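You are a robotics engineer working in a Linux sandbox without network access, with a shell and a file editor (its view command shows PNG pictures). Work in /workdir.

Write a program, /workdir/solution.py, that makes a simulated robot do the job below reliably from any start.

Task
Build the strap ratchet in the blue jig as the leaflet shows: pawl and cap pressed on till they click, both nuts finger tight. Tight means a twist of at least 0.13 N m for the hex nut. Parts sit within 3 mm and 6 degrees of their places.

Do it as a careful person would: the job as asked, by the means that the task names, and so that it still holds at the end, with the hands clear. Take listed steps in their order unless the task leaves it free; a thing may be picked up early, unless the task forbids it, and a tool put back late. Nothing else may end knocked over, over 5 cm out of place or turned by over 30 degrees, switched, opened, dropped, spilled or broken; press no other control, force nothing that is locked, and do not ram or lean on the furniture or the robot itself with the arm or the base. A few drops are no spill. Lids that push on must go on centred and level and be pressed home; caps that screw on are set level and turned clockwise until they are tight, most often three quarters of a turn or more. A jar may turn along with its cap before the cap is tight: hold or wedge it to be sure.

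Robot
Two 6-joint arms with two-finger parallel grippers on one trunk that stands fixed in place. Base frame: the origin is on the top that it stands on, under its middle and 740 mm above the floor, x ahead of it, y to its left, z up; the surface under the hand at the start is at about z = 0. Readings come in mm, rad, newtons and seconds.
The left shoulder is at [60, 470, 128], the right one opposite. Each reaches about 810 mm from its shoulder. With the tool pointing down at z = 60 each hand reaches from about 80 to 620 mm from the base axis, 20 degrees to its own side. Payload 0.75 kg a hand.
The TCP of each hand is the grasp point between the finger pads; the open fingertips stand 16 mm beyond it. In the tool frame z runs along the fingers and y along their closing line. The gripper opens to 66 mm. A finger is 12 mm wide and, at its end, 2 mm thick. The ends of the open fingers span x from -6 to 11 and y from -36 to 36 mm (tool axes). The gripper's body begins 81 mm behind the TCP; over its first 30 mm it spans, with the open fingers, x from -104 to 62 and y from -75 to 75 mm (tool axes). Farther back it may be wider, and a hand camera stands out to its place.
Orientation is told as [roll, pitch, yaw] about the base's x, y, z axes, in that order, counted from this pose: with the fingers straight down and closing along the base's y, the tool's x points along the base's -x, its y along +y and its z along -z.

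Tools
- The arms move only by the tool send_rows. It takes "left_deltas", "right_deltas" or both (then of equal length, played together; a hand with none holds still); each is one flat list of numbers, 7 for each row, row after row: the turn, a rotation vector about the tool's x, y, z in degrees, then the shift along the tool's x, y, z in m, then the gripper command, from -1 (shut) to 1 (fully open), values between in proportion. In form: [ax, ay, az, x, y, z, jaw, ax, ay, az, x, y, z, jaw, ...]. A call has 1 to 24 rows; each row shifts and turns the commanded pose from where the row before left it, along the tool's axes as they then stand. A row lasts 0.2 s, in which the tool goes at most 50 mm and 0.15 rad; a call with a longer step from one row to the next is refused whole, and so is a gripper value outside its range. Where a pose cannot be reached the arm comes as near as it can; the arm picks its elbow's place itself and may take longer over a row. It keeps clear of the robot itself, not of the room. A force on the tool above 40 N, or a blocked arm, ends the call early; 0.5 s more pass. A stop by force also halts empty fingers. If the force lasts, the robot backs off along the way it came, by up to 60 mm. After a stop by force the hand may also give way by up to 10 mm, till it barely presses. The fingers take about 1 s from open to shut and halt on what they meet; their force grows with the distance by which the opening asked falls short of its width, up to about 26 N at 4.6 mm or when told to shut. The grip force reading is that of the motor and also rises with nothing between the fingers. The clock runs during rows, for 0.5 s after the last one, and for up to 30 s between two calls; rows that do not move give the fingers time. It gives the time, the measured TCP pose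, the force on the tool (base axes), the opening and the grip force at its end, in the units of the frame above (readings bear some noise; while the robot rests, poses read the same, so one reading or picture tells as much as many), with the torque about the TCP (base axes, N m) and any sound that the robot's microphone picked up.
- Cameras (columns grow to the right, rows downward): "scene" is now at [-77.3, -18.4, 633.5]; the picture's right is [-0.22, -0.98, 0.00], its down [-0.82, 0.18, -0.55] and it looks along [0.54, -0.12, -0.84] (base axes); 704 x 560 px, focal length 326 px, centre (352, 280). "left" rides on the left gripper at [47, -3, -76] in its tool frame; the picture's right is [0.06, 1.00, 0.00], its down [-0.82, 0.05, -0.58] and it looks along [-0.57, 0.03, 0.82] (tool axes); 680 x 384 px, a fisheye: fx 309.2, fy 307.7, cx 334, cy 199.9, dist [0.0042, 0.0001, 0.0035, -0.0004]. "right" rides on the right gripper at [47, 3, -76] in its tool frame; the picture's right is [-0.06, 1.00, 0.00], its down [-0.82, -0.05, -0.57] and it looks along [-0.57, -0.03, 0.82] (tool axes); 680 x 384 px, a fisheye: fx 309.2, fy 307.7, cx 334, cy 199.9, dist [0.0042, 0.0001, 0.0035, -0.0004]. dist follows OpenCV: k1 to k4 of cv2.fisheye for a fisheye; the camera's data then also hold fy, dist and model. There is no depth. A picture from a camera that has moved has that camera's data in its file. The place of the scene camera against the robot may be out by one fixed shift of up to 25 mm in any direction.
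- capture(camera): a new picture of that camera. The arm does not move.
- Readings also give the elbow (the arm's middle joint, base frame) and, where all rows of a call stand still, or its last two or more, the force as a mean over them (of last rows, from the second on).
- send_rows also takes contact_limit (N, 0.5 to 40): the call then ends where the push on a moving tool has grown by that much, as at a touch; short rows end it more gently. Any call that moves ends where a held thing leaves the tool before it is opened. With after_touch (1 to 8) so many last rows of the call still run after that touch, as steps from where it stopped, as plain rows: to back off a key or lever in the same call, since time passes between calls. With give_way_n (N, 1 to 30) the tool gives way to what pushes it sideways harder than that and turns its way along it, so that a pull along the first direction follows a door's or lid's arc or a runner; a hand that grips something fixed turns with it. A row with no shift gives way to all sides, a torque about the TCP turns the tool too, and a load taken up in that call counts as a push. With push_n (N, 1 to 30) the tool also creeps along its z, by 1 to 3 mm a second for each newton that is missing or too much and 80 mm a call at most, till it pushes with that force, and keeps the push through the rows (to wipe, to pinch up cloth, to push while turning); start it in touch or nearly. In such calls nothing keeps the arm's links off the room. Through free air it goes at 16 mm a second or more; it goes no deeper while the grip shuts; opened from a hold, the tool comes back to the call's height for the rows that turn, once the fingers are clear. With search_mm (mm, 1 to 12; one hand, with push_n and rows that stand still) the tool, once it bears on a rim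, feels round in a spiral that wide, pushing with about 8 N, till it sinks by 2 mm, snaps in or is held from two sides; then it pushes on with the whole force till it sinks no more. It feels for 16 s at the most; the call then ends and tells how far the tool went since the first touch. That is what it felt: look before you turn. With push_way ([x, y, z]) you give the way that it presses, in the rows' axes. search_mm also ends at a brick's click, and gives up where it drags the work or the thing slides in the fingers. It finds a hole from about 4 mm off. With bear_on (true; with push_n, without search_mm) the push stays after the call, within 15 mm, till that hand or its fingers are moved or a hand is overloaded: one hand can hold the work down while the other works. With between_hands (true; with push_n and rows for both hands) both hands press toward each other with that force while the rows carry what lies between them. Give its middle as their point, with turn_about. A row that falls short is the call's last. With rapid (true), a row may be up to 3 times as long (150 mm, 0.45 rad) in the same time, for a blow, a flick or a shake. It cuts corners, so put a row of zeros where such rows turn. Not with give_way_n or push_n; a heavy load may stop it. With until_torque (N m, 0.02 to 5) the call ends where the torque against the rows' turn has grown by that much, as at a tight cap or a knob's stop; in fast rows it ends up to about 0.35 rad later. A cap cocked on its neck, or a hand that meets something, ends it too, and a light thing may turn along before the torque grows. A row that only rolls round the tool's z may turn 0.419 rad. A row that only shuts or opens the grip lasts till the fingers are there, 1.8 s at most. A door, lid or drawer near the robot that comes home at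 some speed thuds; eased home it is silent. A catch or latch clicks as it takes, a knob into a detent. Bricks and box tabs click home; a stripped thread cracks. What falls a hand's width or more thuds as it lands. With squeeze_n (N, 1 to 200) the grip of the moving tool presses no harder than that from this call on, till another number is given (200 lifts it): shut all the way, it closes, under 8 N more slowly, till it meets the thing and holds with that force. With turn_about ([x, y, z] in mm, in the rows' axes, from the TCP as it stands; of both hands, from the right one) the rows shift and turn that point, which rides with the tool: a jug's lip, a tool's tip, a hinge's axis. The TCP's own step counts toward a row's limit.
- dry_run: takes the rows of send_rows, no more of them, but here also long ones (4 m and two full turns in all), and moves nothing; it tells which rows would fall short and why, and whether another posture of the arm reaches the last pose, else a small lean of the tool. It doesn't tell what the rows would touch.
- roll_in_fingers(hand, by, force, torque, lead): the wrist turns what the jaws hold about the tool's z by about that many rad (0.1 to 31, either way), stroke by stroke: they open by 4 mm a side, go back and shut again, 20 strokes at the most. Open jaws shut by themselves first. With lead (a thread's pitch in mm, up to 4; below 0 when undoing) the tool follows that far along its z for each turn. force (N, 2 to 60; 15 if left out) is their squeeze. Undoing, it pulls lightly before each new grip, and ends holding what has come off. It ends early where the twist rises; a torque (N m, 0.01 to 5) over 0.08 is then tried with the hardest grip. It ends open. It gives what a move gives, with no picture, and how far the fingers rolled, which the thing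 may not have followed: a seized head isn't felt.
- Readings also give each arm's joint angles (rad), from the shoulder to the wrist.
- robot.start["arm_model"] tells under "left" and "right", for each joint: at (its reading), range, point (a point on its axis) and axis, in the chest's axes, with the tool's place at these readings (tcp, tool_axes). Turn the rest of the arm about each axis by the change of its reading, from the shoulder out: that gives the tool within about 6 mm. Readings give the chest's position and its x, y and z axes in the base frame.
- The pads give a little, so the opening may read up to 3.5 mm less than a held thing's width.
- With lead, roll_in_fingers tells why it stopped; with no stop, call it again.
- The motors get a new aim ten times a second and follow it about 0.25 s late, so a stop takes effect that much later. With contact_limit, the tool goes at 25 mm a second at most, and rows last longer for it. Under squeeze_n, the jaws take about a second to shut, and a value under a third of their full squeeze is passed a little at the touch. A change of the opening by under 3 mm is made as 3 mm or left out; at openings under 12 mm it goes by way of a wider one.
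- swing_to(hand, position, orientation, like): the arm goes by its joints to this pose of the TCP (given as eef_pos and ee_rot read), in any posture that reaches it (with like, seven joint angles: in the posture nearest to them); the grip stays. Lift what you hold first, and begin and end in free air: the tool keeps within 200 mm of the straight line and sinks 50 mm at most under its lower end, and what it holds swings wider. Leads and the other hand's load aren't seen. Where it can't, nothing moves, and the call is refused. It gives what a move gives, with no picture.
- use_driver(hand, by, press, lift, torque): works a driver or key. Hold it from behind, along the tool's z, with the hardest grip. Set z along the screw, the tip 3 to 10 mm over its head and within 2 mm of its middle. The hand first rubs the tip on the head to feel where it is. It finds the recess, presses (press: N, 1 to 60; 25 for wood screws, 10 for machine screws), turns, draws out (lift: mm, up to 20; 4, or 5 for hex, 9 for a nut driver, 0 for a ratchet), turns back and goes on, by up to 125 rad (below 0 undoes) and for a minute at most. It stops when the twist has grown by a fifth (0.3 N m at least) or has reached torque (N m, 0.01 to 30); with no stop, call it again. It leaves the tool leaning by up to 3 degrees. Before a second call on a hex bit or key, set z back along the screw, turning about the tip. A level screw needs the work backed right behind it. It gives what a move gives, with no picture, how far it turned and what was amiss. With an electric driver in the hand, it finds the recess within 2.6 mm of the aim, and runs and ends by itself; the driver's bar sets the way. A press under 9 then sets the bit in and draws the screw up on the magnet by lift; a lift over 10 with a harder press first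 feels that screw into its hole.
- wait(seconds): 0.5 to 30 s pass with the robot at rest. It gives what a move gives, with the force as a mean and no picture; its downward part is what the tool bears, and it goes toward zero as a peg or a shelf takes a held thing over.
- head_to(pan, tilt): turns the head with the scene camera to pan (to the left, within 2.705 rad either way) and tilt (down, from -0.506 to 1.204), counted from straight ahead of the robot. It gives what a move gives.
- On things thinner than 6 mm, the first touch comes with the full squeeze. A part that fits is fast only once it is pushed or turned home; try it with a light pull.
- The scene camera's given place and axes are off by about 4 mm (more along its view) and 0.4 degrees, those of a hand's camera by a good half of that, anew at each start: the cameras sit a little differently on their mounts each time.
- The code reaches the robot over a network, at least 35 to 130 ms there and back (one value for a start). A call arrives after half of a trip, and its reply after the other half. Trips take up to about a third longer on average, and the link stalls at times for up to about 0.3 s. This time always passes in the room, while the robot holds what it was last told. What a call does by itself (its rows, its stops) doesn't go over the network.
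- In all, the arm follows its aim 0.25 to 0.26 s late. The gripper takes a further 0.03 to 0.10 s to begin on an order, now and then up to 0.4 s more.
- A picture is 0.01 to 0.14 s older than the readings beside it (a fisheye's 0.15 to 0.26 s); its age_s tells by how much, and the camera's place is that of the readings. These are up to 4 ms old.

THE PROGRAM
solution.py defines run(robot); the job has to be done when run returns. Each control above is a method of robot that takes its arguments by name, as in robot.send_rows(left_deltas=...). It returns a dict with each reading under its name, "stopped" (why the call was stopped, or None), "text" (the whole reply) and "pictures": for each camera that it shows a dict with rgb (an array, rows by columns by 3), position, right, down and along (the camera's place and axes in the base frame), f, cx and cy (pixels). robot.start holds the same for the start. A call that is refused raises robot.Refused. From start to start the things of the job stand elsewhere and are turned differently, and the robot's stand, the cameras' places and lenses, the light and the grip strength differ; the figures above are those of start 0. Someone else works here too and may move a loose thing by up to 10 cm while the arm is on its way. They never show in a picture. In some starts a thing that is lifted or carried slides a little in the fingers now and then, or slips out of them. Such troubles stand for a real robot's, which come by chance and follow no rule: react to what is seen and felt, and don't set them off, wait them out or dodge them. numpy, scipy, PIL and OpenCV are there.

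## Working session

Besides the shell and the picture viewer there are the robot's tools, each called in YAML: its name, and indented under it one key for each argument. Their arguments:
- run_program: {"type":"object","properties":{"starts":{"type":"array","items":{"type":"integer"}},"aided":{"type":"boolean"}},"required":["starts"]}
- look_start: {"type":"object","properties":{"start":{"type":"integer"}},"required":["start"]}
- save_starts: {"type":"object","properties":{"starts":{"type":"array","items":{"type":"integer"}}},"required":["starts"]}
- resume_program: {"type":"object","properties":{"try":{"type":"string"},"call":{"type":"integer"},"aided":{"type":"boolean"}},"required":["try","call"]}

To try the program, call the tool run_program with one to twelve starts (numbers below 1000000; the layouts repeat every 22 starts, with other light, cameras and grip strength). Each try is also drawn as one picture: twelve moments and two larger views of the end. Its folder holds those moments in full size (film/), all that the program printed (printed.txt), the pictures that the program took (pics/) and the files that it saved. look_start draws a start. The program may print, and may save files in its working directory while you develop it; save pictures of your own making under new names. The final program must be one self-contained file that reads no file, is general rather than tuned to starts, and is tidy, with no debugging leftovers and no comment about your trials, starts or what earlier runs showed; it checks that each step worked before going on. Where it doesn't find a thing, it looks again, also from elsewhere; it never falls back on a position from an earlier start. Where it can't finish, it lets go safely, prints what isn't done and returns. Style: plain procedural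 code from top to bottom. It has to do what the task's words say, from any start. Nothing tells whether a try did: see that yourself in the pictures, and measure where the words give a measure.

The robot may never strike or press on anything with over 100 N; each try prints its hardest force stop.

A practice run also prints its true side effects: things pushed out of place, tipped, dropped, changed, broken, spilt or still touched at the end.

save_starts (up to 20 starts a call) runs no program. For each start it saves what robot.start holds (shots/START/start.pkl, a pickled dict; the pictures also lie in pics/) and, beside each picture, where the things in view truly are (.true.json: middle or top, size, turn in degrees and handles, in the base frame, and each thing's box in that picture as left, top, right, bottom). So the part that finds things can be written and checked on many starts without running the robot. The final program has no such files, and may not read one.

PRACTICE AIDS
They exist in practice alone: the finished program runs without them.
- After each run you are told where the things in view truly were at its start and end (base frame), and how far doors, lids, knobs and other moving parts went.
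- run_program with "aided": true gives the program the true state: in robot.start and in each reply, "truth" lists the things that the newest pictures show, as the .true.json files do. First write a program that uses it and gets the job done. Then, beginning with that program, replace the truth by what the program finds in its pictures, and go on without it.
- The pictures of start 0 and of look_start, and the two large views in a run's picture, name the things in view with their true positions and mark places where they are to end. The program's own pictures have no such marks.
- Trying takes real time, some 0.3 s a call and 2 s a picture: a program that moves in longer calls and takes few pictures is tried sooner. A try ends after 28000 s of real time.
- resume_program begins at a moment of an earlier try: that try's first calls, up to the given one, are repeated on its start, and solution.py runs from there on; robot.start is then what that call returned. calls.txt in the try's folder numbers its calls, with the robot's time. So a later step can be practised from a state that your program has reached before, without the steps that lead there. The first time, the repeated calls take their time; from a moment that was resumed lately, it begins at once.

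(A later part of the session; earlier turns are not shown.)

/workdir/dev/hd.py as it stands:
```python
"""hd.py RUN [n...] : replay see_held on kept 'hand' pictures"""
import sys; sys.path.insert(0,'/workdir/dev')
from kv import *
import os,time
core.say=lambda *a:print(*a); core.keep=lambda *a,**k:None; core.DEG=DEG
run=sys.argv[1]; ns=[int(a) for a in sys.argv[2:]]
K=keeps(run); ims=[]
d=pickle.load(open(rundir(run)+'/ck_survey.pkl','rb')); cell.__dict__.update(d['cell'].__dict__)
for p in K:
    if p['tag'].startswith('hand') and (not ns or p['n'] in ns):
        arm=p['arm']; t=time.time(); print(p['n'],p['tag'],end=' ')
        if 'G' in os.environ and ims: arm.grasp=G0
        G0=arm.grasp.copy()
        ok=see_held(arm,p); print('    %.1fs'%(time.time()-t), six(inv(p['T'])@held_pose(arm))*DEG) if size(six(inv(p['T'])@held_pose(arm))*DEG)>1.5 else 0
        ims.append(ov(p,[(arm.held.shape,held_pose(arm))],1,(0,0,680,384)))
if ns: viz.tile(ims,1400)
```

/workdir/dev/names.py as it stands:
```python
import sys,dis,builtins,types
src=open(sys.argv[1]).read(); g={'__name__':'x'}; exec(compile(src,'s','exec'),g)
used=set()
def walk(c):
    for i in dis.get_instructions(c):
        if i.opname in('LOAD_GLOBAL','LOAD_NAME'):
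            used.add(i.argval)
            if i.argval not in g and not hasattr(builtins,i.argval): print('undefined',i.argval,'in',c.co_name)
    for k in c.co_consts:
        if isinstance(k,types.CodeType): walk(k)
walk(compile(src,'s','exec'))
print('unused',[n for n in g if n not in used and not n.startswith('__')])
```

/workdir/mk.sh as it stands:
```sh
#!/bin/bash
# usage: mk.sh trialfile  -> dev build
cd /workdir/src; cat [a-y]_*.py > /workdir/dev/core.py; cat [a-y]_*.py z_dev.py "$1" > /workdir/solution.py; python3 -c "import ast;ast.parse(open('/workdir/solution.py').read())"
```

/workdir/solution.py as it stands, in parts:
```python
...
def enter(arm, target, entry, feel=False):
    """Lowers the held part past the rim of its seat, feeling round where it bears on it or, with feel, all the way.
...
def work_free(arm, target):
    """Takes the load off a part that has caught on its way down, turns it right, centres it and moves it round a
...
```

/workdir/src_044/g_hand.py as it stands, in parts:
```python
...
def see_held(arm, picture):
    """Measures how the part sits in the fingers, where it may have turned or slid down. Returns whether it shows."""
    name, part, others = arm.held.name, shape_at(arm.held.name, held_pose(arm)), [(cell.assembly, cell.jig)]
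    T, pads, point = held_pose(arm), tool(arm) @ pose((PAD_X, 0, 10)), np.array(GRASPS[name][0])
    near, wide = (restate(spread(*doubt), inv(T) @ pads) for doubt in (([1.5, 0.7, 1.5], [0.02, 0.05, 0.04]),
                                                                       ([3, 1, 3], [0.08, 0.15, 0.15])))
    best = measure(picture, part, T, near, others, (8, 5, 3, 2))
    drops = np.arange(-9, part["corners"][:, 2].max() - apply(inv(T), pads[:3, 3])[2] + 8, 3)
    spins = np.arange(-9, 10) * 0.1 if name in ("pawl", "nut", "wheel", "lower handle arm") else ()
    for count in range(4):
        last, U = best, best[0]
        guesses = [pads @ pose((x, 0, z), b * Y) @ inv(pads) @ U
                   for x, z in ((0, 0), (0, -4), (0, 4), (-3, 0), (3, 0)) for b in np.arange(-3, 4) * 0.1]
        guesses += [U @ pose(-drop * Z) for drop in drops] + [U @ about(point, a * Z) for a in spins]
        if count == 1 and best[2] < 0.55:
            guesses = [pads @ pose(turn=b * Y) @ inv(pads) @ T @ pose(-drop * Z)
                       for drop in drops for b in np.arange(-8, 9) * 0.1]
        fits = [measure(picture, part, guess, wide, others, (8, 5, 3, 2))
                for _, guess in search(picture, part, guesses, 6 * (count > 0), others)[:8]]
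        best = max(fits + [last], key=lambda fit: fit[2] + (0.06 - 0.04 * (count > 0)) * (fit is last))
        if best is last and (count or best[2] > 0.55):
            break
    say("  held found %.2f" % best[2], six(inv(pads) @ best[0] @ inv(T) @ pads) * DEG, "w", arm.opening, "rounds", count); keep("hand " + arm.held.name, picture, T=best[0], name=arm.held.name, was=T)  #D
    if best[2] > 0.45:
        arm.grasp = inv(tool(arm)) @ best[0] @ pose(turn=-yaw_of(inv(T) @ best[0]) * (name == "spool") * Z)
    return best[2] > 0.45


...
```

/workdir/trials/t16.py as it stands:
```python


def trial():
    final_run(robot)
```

```bash
cd /workdir && cat src/d_look.py
```

```text
# ---------------------------------------------------------------- measuring

def look(arm):
    """A new picture of the hand's camera, with the camera's pose and the fingers that hide a part of it."""
    time.sleep(0.15)
    picture = robot.capture(camera=arm.hand)["pictures"][arm.hand]
    return dict(picture, hand=arm.hand, joints=joints(arm, arm.told), eye=tool(arm) @ arm.mount,
                cover=fingers(inv(arm.mount), arm.opening))


def before_camera(picture, things):
    return picture["cover"] + [(part, inv(picture["eye"]) @ T) for part, T in things]


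def sheen(picture, T):
    """The share of the spool's shaft, at T before the camera, that has a pale ridge. When it lies, its sides mirror
    the table and have weak edges."""
    axis, across = apply(T, np.arange(16, 95, 4)[:, None] * Z), unit(np.cross(T[:3, 3], T[:3, 2]))
    uv = pixels(picture, axis[:, None] + np.array([-17, -8.5, 8.5, 17, -4, 0, 4])[:, None] * across)
    blue, shown = sample(picture["rgb"][..., 2].astype(np.float32), uv), in_picture(picture, uv).all(1)
    paler = blue[:, 4:].max(1)[:, None] > [1.25, 1.08, 1.08, 1.25] * blue[:, :4]
    return paler.mean(1) ** 2 @ shown / max(shown.sum(), 1)


def measure(picture, part, T, doubt, others=(), reaches=(5, 3, 2), start=None):
    """Fits a part that is expected at T. Returns its pose, the covariance and the share of its edges found."""
    view = inv(picture["eye"])
    fit, covariance, found = refine(picture, part, view @ (T if start is None else start),
                                    before_camera(picture, others), view @ T, doubt, reaches)
    if part is LYING_SPOOL and found:
        found = 0.4 * found + 0.65 * sheen(picture, fit)
    return picture["eye"] @ fit, covariance, found


def gradients(picture):
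    """The products of the picture's slopes, from which the contrast across any direction follows."""
    tones = tones_of(picture)
    if "slopes" not in latest:
        soft = cv2.GaussianBlur(tones, (0, 0), 1.2)
        gx, gy = (cv2.Sobel(soft, cv2.CV_32F, *order) / 8 for order in ((1, 0), (0, 1)))
        latest["slopes"] = np.dstack([(gx * gx).sum(2), 2 * (gx * gy).sum(2), (gy * gy).sum(2)])
    return latest["slopes"]


def search(picture, part, guesses, reach, others=()):
    """Slides each guess over the picture by up to `reach` pixels. Returns scores and poses, the best first."""
    steps = np.arange(-reach, reach + 1, 2.0)
    slides = np.array(list(product(steps, steps)))
    cover, results = before_camera(picture, others), []
    for guess in guesses:
        T = inv(picture["eye"]) @ guess
        points, tangents = visible_edges(picture, part, T, cover)
        if len(points) < 8:
            continue
        some = np.linspace(0, len(points) - 1, min(len(points), 130 if reach else 900)).astype(int)
        uv, n, lengths = project_edges(picture, T, points[some], tangents[some])
        slopes = sample(gradients(picture), uv + slides[:, None])
        contrast = np.sqrt(np.einsum("ijk,jk->ij", slopes, np.c_[n[:, 0] ** 2, n.prod(1), n[:, 1] ** 2]).clip(0))
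        scores = contrast / (contrast + 0.03) @ lengths / lengths.sum()
        middle = apply(T, points.mean(0))
        ways = np.cross(unit(middle), [X, Y])
        rates = pixels(picture, middle + np.cross(ways, middle) * 1e-3) - pixels(picture, middle)
        turn = np.linalg.solve(rates.T * 1e3, slides[scores.argmax()]) @ ways
        results.append((scores.max(), picture["eye"] @ pose(turn=turn) @ T))
    return sorted(results, key=lambda result: -result[0])


def nearer(picture, T, middle, factor):
    """The pose with its point `middle` at another distance from the camera."""
    return moved(T, (apply(T, middle) - picture["eye"][:3, 3]) * (factor - 1))


# ---------------------------------------------------------------- calibration

def overview():
    """Finds the blue jig and the leaflet's page with the scene camera, to within some centimetres."""
    for pan, tilt in ((0, 1.0), (0.3, 0.9), (-0.3, 0.9)):
        robot.head_to(pan=pan, tilt=tilt)
        time.sleep(0.2)
        picture = robot.capture(camera="scene")["pictures"]["scene"]
        keep("scene", dict(picture, eye=camera_pose(picture)))  #D
        cell.jig = cell.jig_guess = jig_in_scene(picture)
        if cell.jig is not None:
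            cell.furniture.append((LEAFLET, leaflet_in_scene(picture)))
            return
    raise Trouble("the jig is not in sight")


def scene_values(picture, image, points):
    return sample(image, pixels(picture, apply(inv(camera_pose(picture)), points)))


def jig_in_scene(picture):
    grid = np.stack(np.meshgrid(np.arange(100, 560, 2.0), np.arange(-400, 400, 2.0), 12.0), -1)[:, :, 0]
    red, green, blue = np.moveaxis(scene_values(picture, picture["rgb"], grid).astype(float), -1, 0)
    count, labels = cv2.connectedComponents(((blue > 1.2 * red) & (blue > 1.05 * green)).astype(np.uint8))
    for k in range(1, count):
        middle, sides, angle = cv2.minAreaRect(grid[labels == k][:, :2].astype(np.float32))
        if 240 < max(sides) < 330 and 55 < min(sides) < 130:
            yaw = wrap(np.radians(angle + 90 * (sides[1] > sides[0])) + np.pi / 2, np.pi) - np.pi / 2
            return flat(*middle, 0, yaw) @ pose(-7 * X)
    return None


def leaflet_in_scene(picture):
    """The pose at which the page is white inside its border and not outside of it."""
    tones = cv2.GaussianBlur(tones_of(picture), (0, 0), 1.5)
    paper = (tones[..., 0] - 2.5 * np.abs(tones[..., 1])).clip(0.3, 1.2)
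    inner, outer = (loop(np.array([(-210, -97, 0), (210, -97, 0), (210, 37, 265), (-210, 37, 265)])
                         + k * np.array([(1, 0.45, 0.9), (-1, 0.45, 0.9), (-1, -0.45, -0.9), (1, -0.45, -0.9)]))[::9, :3]
                    for k in (7, -7))
    places = np.array(list(product(range(420, 800, 6), range(-400, 400, 6), [0])))
    best = (-np.inf, None)
    for yaw in np.radians(np.arange(-114, -65, 3)):
        inside, outside = (scene_values(picture, paper, places[:, None] + apply(flat(0, 0, 0, yaw), points)).mean(1)
                           for points in (inner, outer))
        k = np.argmax(inside - outside)
        best = max(best, ((inside - outside)[k], flat(*places[k], yaw)), key=lambda result: result[0])
    return best[1]


def viewpoint(arm, point, yaw, distance, lean=0.0, aside=0.0, slant=0.3):
    """A tool pose from which the camera sees the point at this distance, `slant` rad off the tool's axis, swung
    toward the shoulder as far as the arm and the furniture ask; None if there is none."""
    R = Rotation.from_euler("xyz", (aside, -lean, yaw)).as_matrix() @ DOWN
    wish = pose(point - R @ (arm.mount[:3, 3] + distance * np.array([-np.sin(slant), 0, np.cos(slant)])), R)
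    for swing in np.arange(0, 0.8, 0.1):
        T = raised(arm, about(point, swing * np.cross(unit((point - arm.shoulder) * [1, 1, 0]), Z)) @ wish, 150)
        if strain(arm, T) < np.inf and leeway(arm, [T], 40)[0] > 30:
            return T
    return None


def bearing(arm, point):
    return np.arctan2(*(point - arm.shoulder)[1::-1])


def find_mount(arm, pictures):
    """Finds the camera's place on the gripper from the open fingertips."""
    tips, told, results = fingertips_shape(arm.opening), inv(arm.told_mount), []
    for picture in pictures:
        picture = dict(picture, eye=np.eye(4), cover=[])
        guess = search(picture, tips, [moved(told, k * Z) for k in (-6, -3, 0, 3, 6)], 22)[0][1]
        guess = pose(guess[:3, 3], told[:3, :3])
        fit, _, found = measure(picture, tips, told, spread(3.5, 0.003), reaches=(6, 4, 2), start=guess)
        results.append((found, six(inv(told) @ fit)))
    fit = np.median([fit for found, fit in results if found >= np.median([r[0] for r in results])], 0)
    arm.tip_mount = arm.mount = inv(told @ pose(fit[:3], fit[3:]))


def fit_arms():
    """Fits the joints' offsets, the cameras' mounts and the jig's pose to all the sightings of the jig."""
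    doubts = np.r_[25, 25, 3, 0.1, np.tile([0.015] * 3 + [0.04] * 3 + [0.5] * 3 + [0.003] * 3, 2)]

    def unpack(u):
        v = u * doubts
        cell.jig = flat(*(cell.jig_guess[:3, 3] + v[:3]), yaw_of(cell.jig_guess) + v[3])
        for arm, w in zip(arms.values(), v[4:].reshape(2, 12)):
            arm.offsets, arm.mount = w[:6], getattr(arm, "tip_mount", arm.told_mount) @ pose(w[6:9], w[9:])

    def misses(u):
        unpack(u)
        return np.concatenate([u] + [
            weight @ six(inv(forward(arms[hand], q + arms[hand].offsets) @ arms[hand].mount @ seen) @ cell.jig)
            for hand, q, seen, weight in cell.sightings])

    unpack(least_squares(misses, np.zeros(len(doubts)), loss="soft_l1", f_scale=2, ftol=1e-4).x)


def sight_jig(arm, picture, sure):
    """Adds the jig's pose in this picture to the sightings."""
    turns, factors = ((0,), (1,)) if sure else (np.arange(-3, 4) * 0.03, (0.93, 0.965, 1, 1.035, 1.07))
    fits = []
    for way in (0,) if cell.sightings else HALF_TURNS:
        guesses = [nearer(picture, cell.jig @ about(7 * X, (a + way) * Z), 15 * Z, k) for a in turns for k in factors]
        fits += [measure(picture, JIG, T, spread(20, 0.15), reaches=(7, 5, 3, 2))
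                 for _, T in search(picture, JIG, guesses, 30 if sure else 64)[:3]]
    T, covariance, found = max(fits, key=lambda fit: fit[2], default=(None, None, 0))
    say("sight", arm.hand, np.array([fit[2] for fit in fits])); keep("sight", picture)  #D
    if found > 0.6:
        if T[:3, 0] @ cell.jig_guess[:3, 0] < 0:
            cell.jig_guess = cell.jig_guess @ about(7 * X, np.pi * Z)
        weight = np.linalg.cholesky(np.linalg.inv(covariance + spread(0.5, 0.003))).T
        cell.sightings.append((arm.hand, joints(arm, arm.told), inv(picture["eye"]) @ T, weight))
        fit_arms()
    return found > 0.6


def calibrate(arm):
    """Looks at the jig from several sides to learn the arm's offsets."""
    pictures, seen = [], 0
    for yaw, lean, aside, distance in ((0, 0, 0, 290), (0.9, 0.2, 0, 240), (0.3, -0.15, 0.3, 220), (-0.9, 0.2, 0, 240),
                                       (-0.3, 0.5, -0.3, 220), (0, 0.1, 0, 200)):
        middle = apply(cell.jig, (7, 0, 15))
        T = viewpoint(arm, middle, bearing(arm, middle) / 2 + yaw, distance, lean, aside)
        if T is not None:
            travel(arm, T)
            pictures.append(look(arm))
            seen += sight_jig(arm, pictures[-1], seen > 1)
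    if seen < 3:
        raise Trouble(f"the {arm.hand} camera does not find the jig")
    find_mount(arm, pictures)
    fit_arms()
    return pictures
```

```bash
cd /workdir && cat src/e_find.py
```

```text
# ---------------------------------------------------------------- finding the parts

# The least and the most brightness, red over green and green over blue of a paint.
STEEL, BLACK = ((0.6, -0.2, -0.08), (9, 0.3, 0.3)), ((0, -0.2, -0.15), (1.05, 0.3, 0.3))
BRASS, ORANGE, RED = ((0.4, -0.1, 0.45), (9, 0.65, 2)), ((0.3, 0.7, 0.33), (9, 2, 2)), ((0.3, 0.55, -0.3), (9, 2, 0.33))
LYING = np.pi / 2

# Per part: its paint, the height and radii of its rings, the turns in which it looks different, and the tilts and
# spins with which it may rest when it does not stand. A part that could pass for a piece of another comes after it.
LOOKS = {
    "lower handle arm": (STEEL, 4, (11.45, 20), np.arange(36) * np.pi / 18, []),
    "lower frame plate": (BRASS, 4, (11.45, 21), np.arange(36) * np.pi / 18, []),
    "upper frame plate": (BRASS, 4, (11.45, 21), np.arange(36) * np.pi / 18, []),
    "upper handle arm": (STEEL, 4, (11.45, 20), np.arange(36) * np.pi / 18, []),
    "wheel": (STEEL, 4, (11.4, 23), np.arange(36) * np.pi / 36, []),
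    "spool": (STEEL, 9.8, (15,), np.arange(8) * np.pi / 8, [(LYING + 0.05, np.pi / 2)]),
    "grip": (ORANGE, 70, (6.2, 13.9), [0], [(LYING, 0)]),
    "sleeve": (BRASS, 54, (6.3, 9.45), [0], [(LYING, 0)]),
    "pawl": (RED, 12.9, (3.1, 8.9), ANY_TURN, [(LYING, 1.72), (LYING, -0.95)]),
    "cap": (BLACK, 11, (15.35,), [0], [(0.45, 0), (LYING, 0)]),
    "nut": (STEEL, 12, (6, 10.2), ANY_TURN[:4], list(product((0.4, 0.75), (0, np.pi / 6))) + [(LYING, np.pi / 6)]),
}
TABLE = np.array([(x, y, 0) for x in range(0, 650, 30) for y in range(-630, 631, 30)
                  if np.hypot(x - 60, abs(y) - 470) < 680], float)
SKINS = {name: skin(part, 3) for name, part in SHAPES.items()}

# Where the parts lie on their stands.
STANDS = ((BOARD, [("wheel", flat(x, 0, 21, a)) for x in (-60, 40) for a in HALF_TURNS]),
          (REST, [("lower handle arm", flat(-57.5, 110, 21, 0)), ("lower frame plate", flat(50, 35, 21, np.pi)),
                  ("upper frame plate", flat(50, -40, 21, np.pi)), ("upper handle arm", flat(-57.5, -115, 21, 0))]))


def standing(without=None):
    """All that stands on the table, as pairs of shape and pose."""
    return (cell.furniture + [(cell.assembly, cell.jig)]
            + [(part.shape, part.pose) for part in cell.loose if part is not without])


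def forget(part):
    cell.loose = [other for other in cell.loose if other is not part]


def painted(tones, paint):
    colours = np.concatenate([tones[..., :1], tones[..., 1:] / (tones[..., :1] + 0.1)], -1)
    return ((colours > paint[0]) & (colours < paint[1])).all(-1)


def from_above(picture):
    """The picture as a camera in its place would take it looking straight down: the rays, the tones and the edges,
    as vectors that turn twice as fast as the edges do."""
    tones = tones_of(picture)
    if "above" not in latest:
        steps = np.arange(-340, 340) / 300
        rays = np.stack(np.meshgrid(steps, steps, -1.0), -1)[:, :, 0]
        uv = pixels(picture, rays @ picture["eye"][:3, :3])
        inside = in_picture(picture, uv) & (size(rays) < 1.55)
        crop = np.ix_(inside.any(1), inside.any(0))
        tones = sample(tones, uv[crop])
        gx, gy = (cv2.Sobel(tones, cv2.CV_32F, *order) / 8 for order in ((1, 0), (0, 1)))
        edges = np.array([(gx * gx - gy * gy).sum(2), 2 * (gx * gy).sum(2)])
        edges *= inside[crop] / (np.hypot(*edges) + (0.03 * (tones[..., 0] + 0.3)) ** 2)
        latest["above"] = rays[crop], tones, edges
    return latest["above"]


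def best_spots(picture, scores, least, z):
    """The points at the height z where the scores, seen from above, have their peaks and nothing known stands."""
    eye, peaks = picture["eye"][:3, 3], (scores == cv2.dilate(scores, np.ones((21, 21)))) & (scores > least)
    points = eye + from_above(picture)[0][peaks][np.argsort(-scores[peaks])] * (eye[2] - z)
    points = points[~hidden(apply(inv(picture["eye"]), points), np.zeros(3), before_camera(picture, standing()))][:8]
    known = [(part.shape, part.pose) for part in cell.loose]
    return [point for point in points if clearance(point[None], known) > 0][:4]


def ring_spots(picture, radii, z):
    radii = np.array(radii) * 300 / (picture["eye"][2, 3] - z)
    x, y = np.meshgrid(*[np.arange(-int(radii.max()) - 3, int(radii.max()) + 4)] * 2)
    band = sum(np.exp(-((np.hypot(x, y) - r) / 1.2) ** 2) / r for r in radii)
    kernels = np.array([x * x - y * y, 2 * x * y]) * band / band.sum() / (x * x + y * y + 1e-6)
    scores = sum(cv2.filter2D(edges, -1, kernel) for edges, kernel in zip(from_above(picture)[2], kernels))
    return best_spots(picture, scores, 0.42 if len(radii) > 1 else 0.28, z)


def paint_spots(picture, paint):
    _, tones, edges = from_above(picture)
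    share, detail, *common = (cv2.GaussianBlur(image.astype(np.float32), (0, 0), 2000 / picture["eye"][2, 3])
                              for image in (painted(tones, paint), np.hypot(*edges), *edges))
    return best_spots(picture, share * (detail - np.hypot(*common)), 0.03, 10)


def middle_of(part):
    return apply(part.pose, part.shape["middle"])


def lowest(name, T):
    return apply(T, SHAPES[name]["corners"])[:, 2].min()


def shape_at(name, T):
    return LYING_SPOOL if name == "spool" and tilt_of(T) > 1 else SHAPES[name]


def fit_part(picture, name, T, things, tilt=0.005):
    """Fits a loose part from a rough pose, trying its turns. Returns the pose and the share of its edges found."""
    part, doubt = shape_at(name, T), restate(spread(8, [tilt, tilt, 0.25]), pose(turn=T[:3, :3].T))
    best = measure(picture, part, T, doubt, things, (6, 4, 2))
    if name in ("spool", "wheel") and tilt_of(T) < 1 and best[2] > 0.4:
        turned = search(picture, part, [best[0] @ pose(turn=k * np.pi / 14 * Z) for k in range(14)], 0, things)
        best = max([best] + [measure(picture, part, U, doubt, things, (4, 2)) for _, U in turned[:2]],
                   key=lambda fit: fit[2])
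    return best[0], best[2]


def at_rest(name, T):
    """The pose T, righted or laid flat where it is nearly so."""
    tilt = tilt_of(T)
    rest = 0 if tilt < 0.6 else tilt if tilt < 1.2 else LYING + 0.05 * (name == "spool")
    return about(apply(T, SHAPES[name]["middle"]), (rest - tilt) * unit(np.cross(Z, T[:3, 2]))) @ T


def fit_resting(picture, name, T, things):
    """Fits a loose part that stands or lies flat, or leans where that fits much better."""
    held, sure = fit_part(picture, name, at_rest(name, T), things)
    free, found = fit_part(picture, name, T, things, 0.15)
    leans = found > sure + 0.15 and size(turn_of(free @ inv(held))[:2]) > 0.1
    return (free, found) if leans else (at_rest(name, held), sure)


def paint_shows(picture, name, T, others=()):
    """The share of the part at T that is in view, if the picture has the part's paint there; else 0."""
    points = apply(inv(picture["eye"]) @ T, SKINS[name])
    uv = pixels(picture, points)
    shown = in_picture(picture, uv) & ~hidden(points, np.zeros(3), before_camera(picture, others))
    return shown.any() and shown.mean() * painted(np.median(sample(tones_of(picture), uv[shown]), 0), LOOKS[name][0])


def likeness(picture, name, T, found):
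    """How well the picture shows the part at T, of whose edges that share was found."""
    part, shown = shape_at(name, T), paint_shows(picture, name, T)
    if shown < 0.6 or clearance(apply(T, SKINS[name]), [(JIG, cell.jig)], 0) < -4:
        return 0.0
    upper = dict(part, edges=part["edges"][part["edges"][:, 2] > 4.5])
    if len(upper["edges"]) and found > 0.6 and tilt_of(T) < 1:
        if measure(picture, upper, T, spread(0.3, 0.003), reaches=(2,))[2] < 0.55:
            return 0.0
    return found + 0.08 * ("lower" in name) - 0.2 * (1 - shown)


def upright_finds(picture, name):
    """The score, name, pose and camera's place for each place where the picture may show the part standing."""
    (_, height, radii, turns, _), finds = LOOKS[name], []
    floor = 14 if height == 4 else 4
    for spot in ring_spots(picture, radii, floor + height):
        for _, T in search(picture, SHAPES[name], [flat(*spot[:2], floor, a) for a in turns], 0)[:1]:
            T, found = fit_part(picture, name, T, standing())
            finds.append((likeness(picture, name, T, found), name, levelled(T), picture["eye"][:3, 3]))
    return finds


def judge(picture, name, T):
    """The same for one rough pose."""
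    T, found = fit_resting(picture, name, T, standing())
    return likeness(picture, name, T, found) * (-12 < lowest(name, T) < 30), name, T, picture["eye"][:3, 3]


def fallen_finds(picture, name, spots):
    """The same for the part lying or leaning at these spots, a long one also with either of its ends there."""
    part, finds = SHAPES[name], []
    ends = np.unique(np.array([-1, 0, 1]) * max(part["middle"][2] - 12, 0))
    stances = [pose(turn=Rotation.from_euler("ZYZ", (a, *stance)).as_matrix()) @ pose(end * Z - part["middle"])
               for a in np.arange(0, 2 * np.pi, 0.131 if len(ends) > 1 else 0.262) for stance in LOOKS[name][4]
               for end in ends]
    for spot in spots if stances else ():
        guesses = [moved(T, (*spot[:2], -lowest(name, T))) for T in stances]
        reach = int(3500 / size(spot - picture["eye"][:3, 3]))
        finds += [judge(picture, name, T) for _, T in search(picture, shape_at(name, stances[0]), guesses, reach)[:4]]
    return finds


def sort_out(finds, names, least):
    """The parts of these names that the finds show, each in a place of its own, and the names that are left."""
    parts, names = [], list(names)
    for score, name, T, eye in sorted(finds, key=lambda find: (list(LOOKS).index(find[1]), -find[0])):
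        if name in names and score > least:
            middle = apply(T, [SHAPES[name]["middle"]])
            others = cell.furniture + [(part.shape, part.pose) for part in cell.loose + parts]
            if clearance(middle, others) > 8 and not hidden(middle, eye, others)[0]:
                parts.append(SimpleNamespace(name=name, shape=SHAPES[name], pose=T))
                parts[-1].score = score  #D
                names.remove(name)
    return parts, names


def in_view(picture, points):
    """Which points of the table the picture shows from near and from steeply above."""
    local, cover = apply(inv(picture["eye"]), points), before_camera(picture, cell.furniture)
    seen = in_picture(picture, pixels(picture, local), 28) & (size(local) < min(1.3 * picture["eye"][2, 3], 450))
    for aside in (-22 * X, 22 * X, 22 * Y):
        seen[seen] = ~hidden(local[seen] + aside, np.zeros(3), cover)
    return seen


def find_stands(pictures):
    """Finds the board and the rest from the parts that lie on them."""
    for stand, slots in STANDS:
        guesses = [levelled(part.pose @ inv(slot)) for part in cell.loose for name, slot in slots if name == part.name]
        if guesses:
            points = apply(guesses[0], skin(stand, 40))
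            views = sorted(pictures, key=lambda picture: -in_view(picture, points).sum())[:3]
            fits = [[measure(picture, stand, T, spread([3, 3, 1], [0.002, 0.002, 0.02]), standing(), (6, 3))
                     for picture in views] for T in guesses]
            say("stand", np.array([sum(fit[2] for fit in some) for some in fits]))  #D
            T = max(max(fits, key=lambda some: sum(fit[2] for fit in some)), key=lambda fit: fit[2])[0]
            cell.stands.append((stand, flat(*T[:2, 3], 0, yaw_of(T))))


def list_views(lens):
    """The poses from which the hands can look down on the table, each with the points of it that it shows."""
    cell.views = []
    for arm, far, angle, turn in product(arms.values(), range(170, 600, 100), np.arange(-0.7, 1.8, 0.35), (0, 1.3, -1.3)):
        heading = -arm.side * angle
        T = viewpoint(arm, apply(flat(*arm.shoulder[:2], 0, heading), far * X), heading + turn, 330, slant=0.2)
        if T is not None and passable(arm, T):
            seen = in_view(dict(lens, eye=T @ arm.mount, cover=fingers(inv(arm.mount), OPEN)), TABLE)
            cell.views.append(SimpleNamespace(hand=arm.hand, pose=T, seen=seen, worth=1.0))


def look_from(arm, T):
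    use(arm)
    arm.jaw = OPEN
    travel(arm, T)
    return look(arm)


def look_at(point, distance, arm=None):
    """A picture of the point from near, taken with this arm if it can, else with the nearer one."""
    for arm in sorted(arms.values(), key=lambda each: (each is not arm, size(point - each.shoulder))):
        for turn in (0, 0.8, -0.8, 1.6, -1.6):
            T = viewpoint(arm, point, bearing(arm, point) + turn, distance, slant=0.25)
            if T is not None and passable(arm, T):
                return look_from(arm, T)
    return None


def sweep(names, unseen, pictures):
    """Adds to the pictures till the parts are found standing or the unseen points of the table have been seen.
    Returns the names of those not found, and all the finds."""
    finds, tried, hand = [], set(), None
    for picture in pictures:
        unseen = unseen & ~in_view(picture, TABLE)
    while True:
        parts, missing = sort_out(finds, names, 0.77)
        jobs = [job for job in product(range(len(pictures)), sorted(missing)) if job not in tried]
        view = max(cell.views, key=lambda view: (view.seen & unseen).sum() * view.worth * (1 + (view.hand == hand)))
        if jobs:
            tried.add(jobs[0])
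            finds += upright_finds(pictures[jobs[0][0]], jobs[0][1])
        elif missing and (view.seen & unseen).sum() > 2:
            pictures.append(look_from(arms[view.hand], view.pose))
            keep("scan", pictures[-1])  #D
            hand, view.worth, unseen = view.hand, view.worth / 3, unseen & ~view.seen & ~in_view(pictures[-1], TABLE)
        else:
            cell.loose += parts
            say("sweep", len(pictures), "unseen", unseen.sum(), "missing", missing, " ".join("%s %.2f" % (p.name[:7], p.score) for p in parts))  #D
            return missing, finds


def look_closer(name, hints, pictures, least):
    """Takes a near look at the hints, and where the pictures may show the part lying or leaning. Returns whether it
    is found."""
    for picture in pictures if LOOKS[name][4] else ():
        hints = hints + fallen_finds(picture, name, paint_spots(picture, LOOKS[name][0]))
    for hint in sort_out(hints, [name] * 5, 0.6)[0]:
        picture = look_at(middle_of(hint), 190)
        if picture:
            finds = [judge(picture, name, hint.pose)] + upright_finds(picture, name)
            finds += fallen_finds(picture, name, [middle_of(hint)])
            parts = sort_out(finds, [name], least)[0]
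            say("hint", name, "%.2f" % hint.score, middle_of(hint), "near", " ".join("%.2f/%.0f" % (f[0], 57.3 * tilt_of(f[2])) for f in finds)); keep("hint", picture, name=name, T=(parts or [hint])[0].pose)  #D
            if parts:
                cell.loose += parts
                return True
    return False


def seek(names, near=None, pictures=()):
    """Finds the parts of these names: first round the point `near`, then all over the table."""
    rounds = [(160, 0.78)] * (near is not None) + [(np.inf, 0.78), (np.inf, 0.68)]
    for radius, least in rounds:
        pictures = list(pictures)
        names, finds = sweep(names, size((TABLE - (0 if near is None else near))[:, :2]) < radius, pictures)
        if not cell.stands:
            find_stands(pictures)
        names, pictures = [name for name in names if not look_closer(name, finds, pictures, least)], ()
        if not names:
            return
    raise Failure("not found: " + ", ".join(names))
```

```bash
cd /workdir/dev && ls ../runs | tail -15; python3 hd.py 044_start28 289 293 2>&1 | tail; sed -i 's/for drop in drops for b in np.arange(-8, 9) \* 0.1\]/for drop in drops for b in np.arange(-12, 13) * 0.1]/' ../src/g_hand.py; cd .. && ./mk.sh /workdir/trials/t16.py; cd dev; python3 hd.py 044_start28 289 293 2>&1 | tail
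```

```text
043_start2
043_start20
043_start21
044_start2
044_start22
044_start25
044_start26
044_start28
044_start29
044_start31
044_start32
044_start33
044_start35
044_start36
044_start38
289 hand lower frame plate   held found 0.49 [ 2.35  0.06  6.8  -1.72 -1.93  4.72] w 33.7 rounds 1
293 hand lower frame plate   held found 0.47 [-1.86  0.05  5.75  0.   12.54  0.5 ] w 33.7 rounds 2
289 hand lower frame plate   held found 0.83 [  3.83   0.02  -2.07   1.6  -63.03   0.12] w 33.7 rounds 2
    2.2s [-20.79  -3.    50.32   3.06  61.     5.66]
293 hand lower frame plate   held found 0.47 [-1.86  0.05  5.75  0.   12.54  0.5 ] w 33.7 rounds 2
```

```bash
cd /workdir/dev && (python3 plan1.py 0 1 2 3 4 5 6 7 8 9 10 > /tmp/p1.txt 2>&1 & python3 plan1.py 11 12 13 14 15 16 17 18 19 20 21 > /tmp/p2.txt 2>&1; wait); cat /tmp/p1.txt /tmp/p2.txt | cut -c1-230
```

```text
0 sp:r0 loh:l0>r0 wh:r0 lof:l20 gr:r90>r57>r0 sl:r10 upf:l10 wh:r0 uph:r30 ca:r0 pa:r0 nu:r0 nu:r0 18s
1 sp:l0 loh:l20 wh:r20 lof:l0 gr:r10 sl:l30 upf:l0 wh:r30 uph:l20 ca:r30 pa:l10 nu:r0 nu:l0 1s
2 sp:r30 loh:l30 wh:r20 lof:l0 gr:r20 sl:l0 upf:l0 wh:r30 uph:l0 ca:r30 pa:r20>l0 nu:r0 nu:r0>l0 4s
3 sp:l0 loh:l20 wh:r0>l0 lof:l0 gr:r20 sl:l30 upf:l0 wh:r30 uph:l12>l10 ca:l10 pa:l0 nu:r0 nu:l0 8s
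4 sp:r20 loh:l0>r0 wh:r10 lof:l20 gr:r0 sl:r30 upf:l10 wh:r20 uph:l0>r10 ca:r20 pa:r20 nu:r0 nu:r0>l0 6s
5 sp:l0 loh:l20 wh:r0>l0 lof:l0 gr:r20 sl:l0 upf:l0 wh:r30 uph:l0 ca:l30 pa:l20 nu:l0 nu:r30>l0 8s
6 sp:l20 loh:l0>r0 wh:r10 lof:l20 gr:r10 sl:l0 upf:l10 wh:r20 uph:l0>r10 ca:r20 pa:l10 nu:r0 nu:r10>l0 5s
7 sp:r30 loh:l20 wh:l30 lof:l0 gr:r20 sl:r0>l0 upf:l0 wh:r30 uph:l20 ca:l0 pa:l10 nu:r0 nu:r10>l0 7s
8 sp:r0 loh:l0>r0 wh:r0 lof:l30 gr:r49>r0 sl:r20 upf:l30 wh:r0 uph:l0>r0 ca:r0 pa:r10 nu:r0 nu:r30>r0 12s
9 sp:r10 loh:l0>r0 wh:r10 lof:l10 gr:r20 sl:r30 upf:l0 wh:r10 uph:l20 ca:r20 pa:l10 nu:r0 nu:l0 4s
10 sp:r0 loh:l0>r0 wh:r0 lof:l20 gr:r90>r57>r0 sl:r30 upf:l10 wh:r0 uph:l0>r0 ca:r20 pa:r20 nu:r0 nu:r0>l0 24s
11 sp:r30 loh:l0>r0 wh:r10 lof:l20 gr:r20 sl:r30 upf:l10 wh:r20 uph:l0>r10 ca:r20 pa:r20 nu:r0 nu:r0>l0 6s
12 sp:l10 loh:l30 wh:r20 lof:l0 gr:r0 sl:l30 upf:l0 wh:r20 uph:l10 ca:l20 pa:r20 nu:r0 nu:r10>l0 3s
13 sp:l0 loh:l30 wh:r20 lof:l0 gr:r0 sl:FAIL min() iterable argum upf:l0 wh:r20 uph:l10 ca:r30 pa:l10 nu:r0 nu:l20>l0 3s
14 sp:l0 loh:l20 wh:l30 lof:l0 gr:r20 sl:l0 upf:l0 wh:r30 uph:l0 ca:r30 pa:l10 nu:r0 nu:l0 3s
15 sp:r10 loh:l0>r10 wh:r0 lof:l10 gr:r0 sl:r30 upf:l10 wh:r0 uph:l0>r0 ca:r0 pa:r49>r20 nu:r0 nu:r0>l0 11s
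16 sp:r10 loh:l0>r0 wh:r0 lof:l20 gr:r0 sl:r30 upf:l10 wh:r0 uph:r30 ca:r0 pa:r10 nu:r0 nu:l0 5s
17 sp:r20 loh:l0>r0 wh:r10 lof:l20 gr:r30 sl:l0 upf:l10 wh:r20 uph:l0>r10 ca:r20 pa:r0>l0 nu:r0 nu:l30>l0 7s
18 sp:r0 loh:l0>r0 wh:r0 lof:l30 gr:r0 sl:r20 upf:l20 wh:r0 uph:l0>r0 ca:r0 pa:r10 nu:r0 nu:r10>l0 8s
19 sp:r30 loh:l20 wh:l20 lof:l0 gr:r20 sl:l0 upf:l0 wh:r30 uph:l20 ca:l0 pa:l20 nu:r0 nu:l0 4s
20 sp:r20 loh:l0>r0 wh:r20 lof:l10 gr:r20 sl:l10 upf:l0 wh:r20 uph:l10 ca:l20 pa:r20>l0 nu:r0 nu:r20>l0 5s
21 sp:l20 loh:l20 wh:r0>l0 lof:l0 gr:r30 sl:l10 upf:l0 wh:r30 uph:l10 ca:r30 pa:r0>l0 nu:r0 nu:r30>l0 6s
```

```bash
cd /workdir
./mk.sh /workdir/trials/t16.py && python3 dev/names.py solution.py; cp -r src src_045
```

```text
unused ['_os', 'restore']
```

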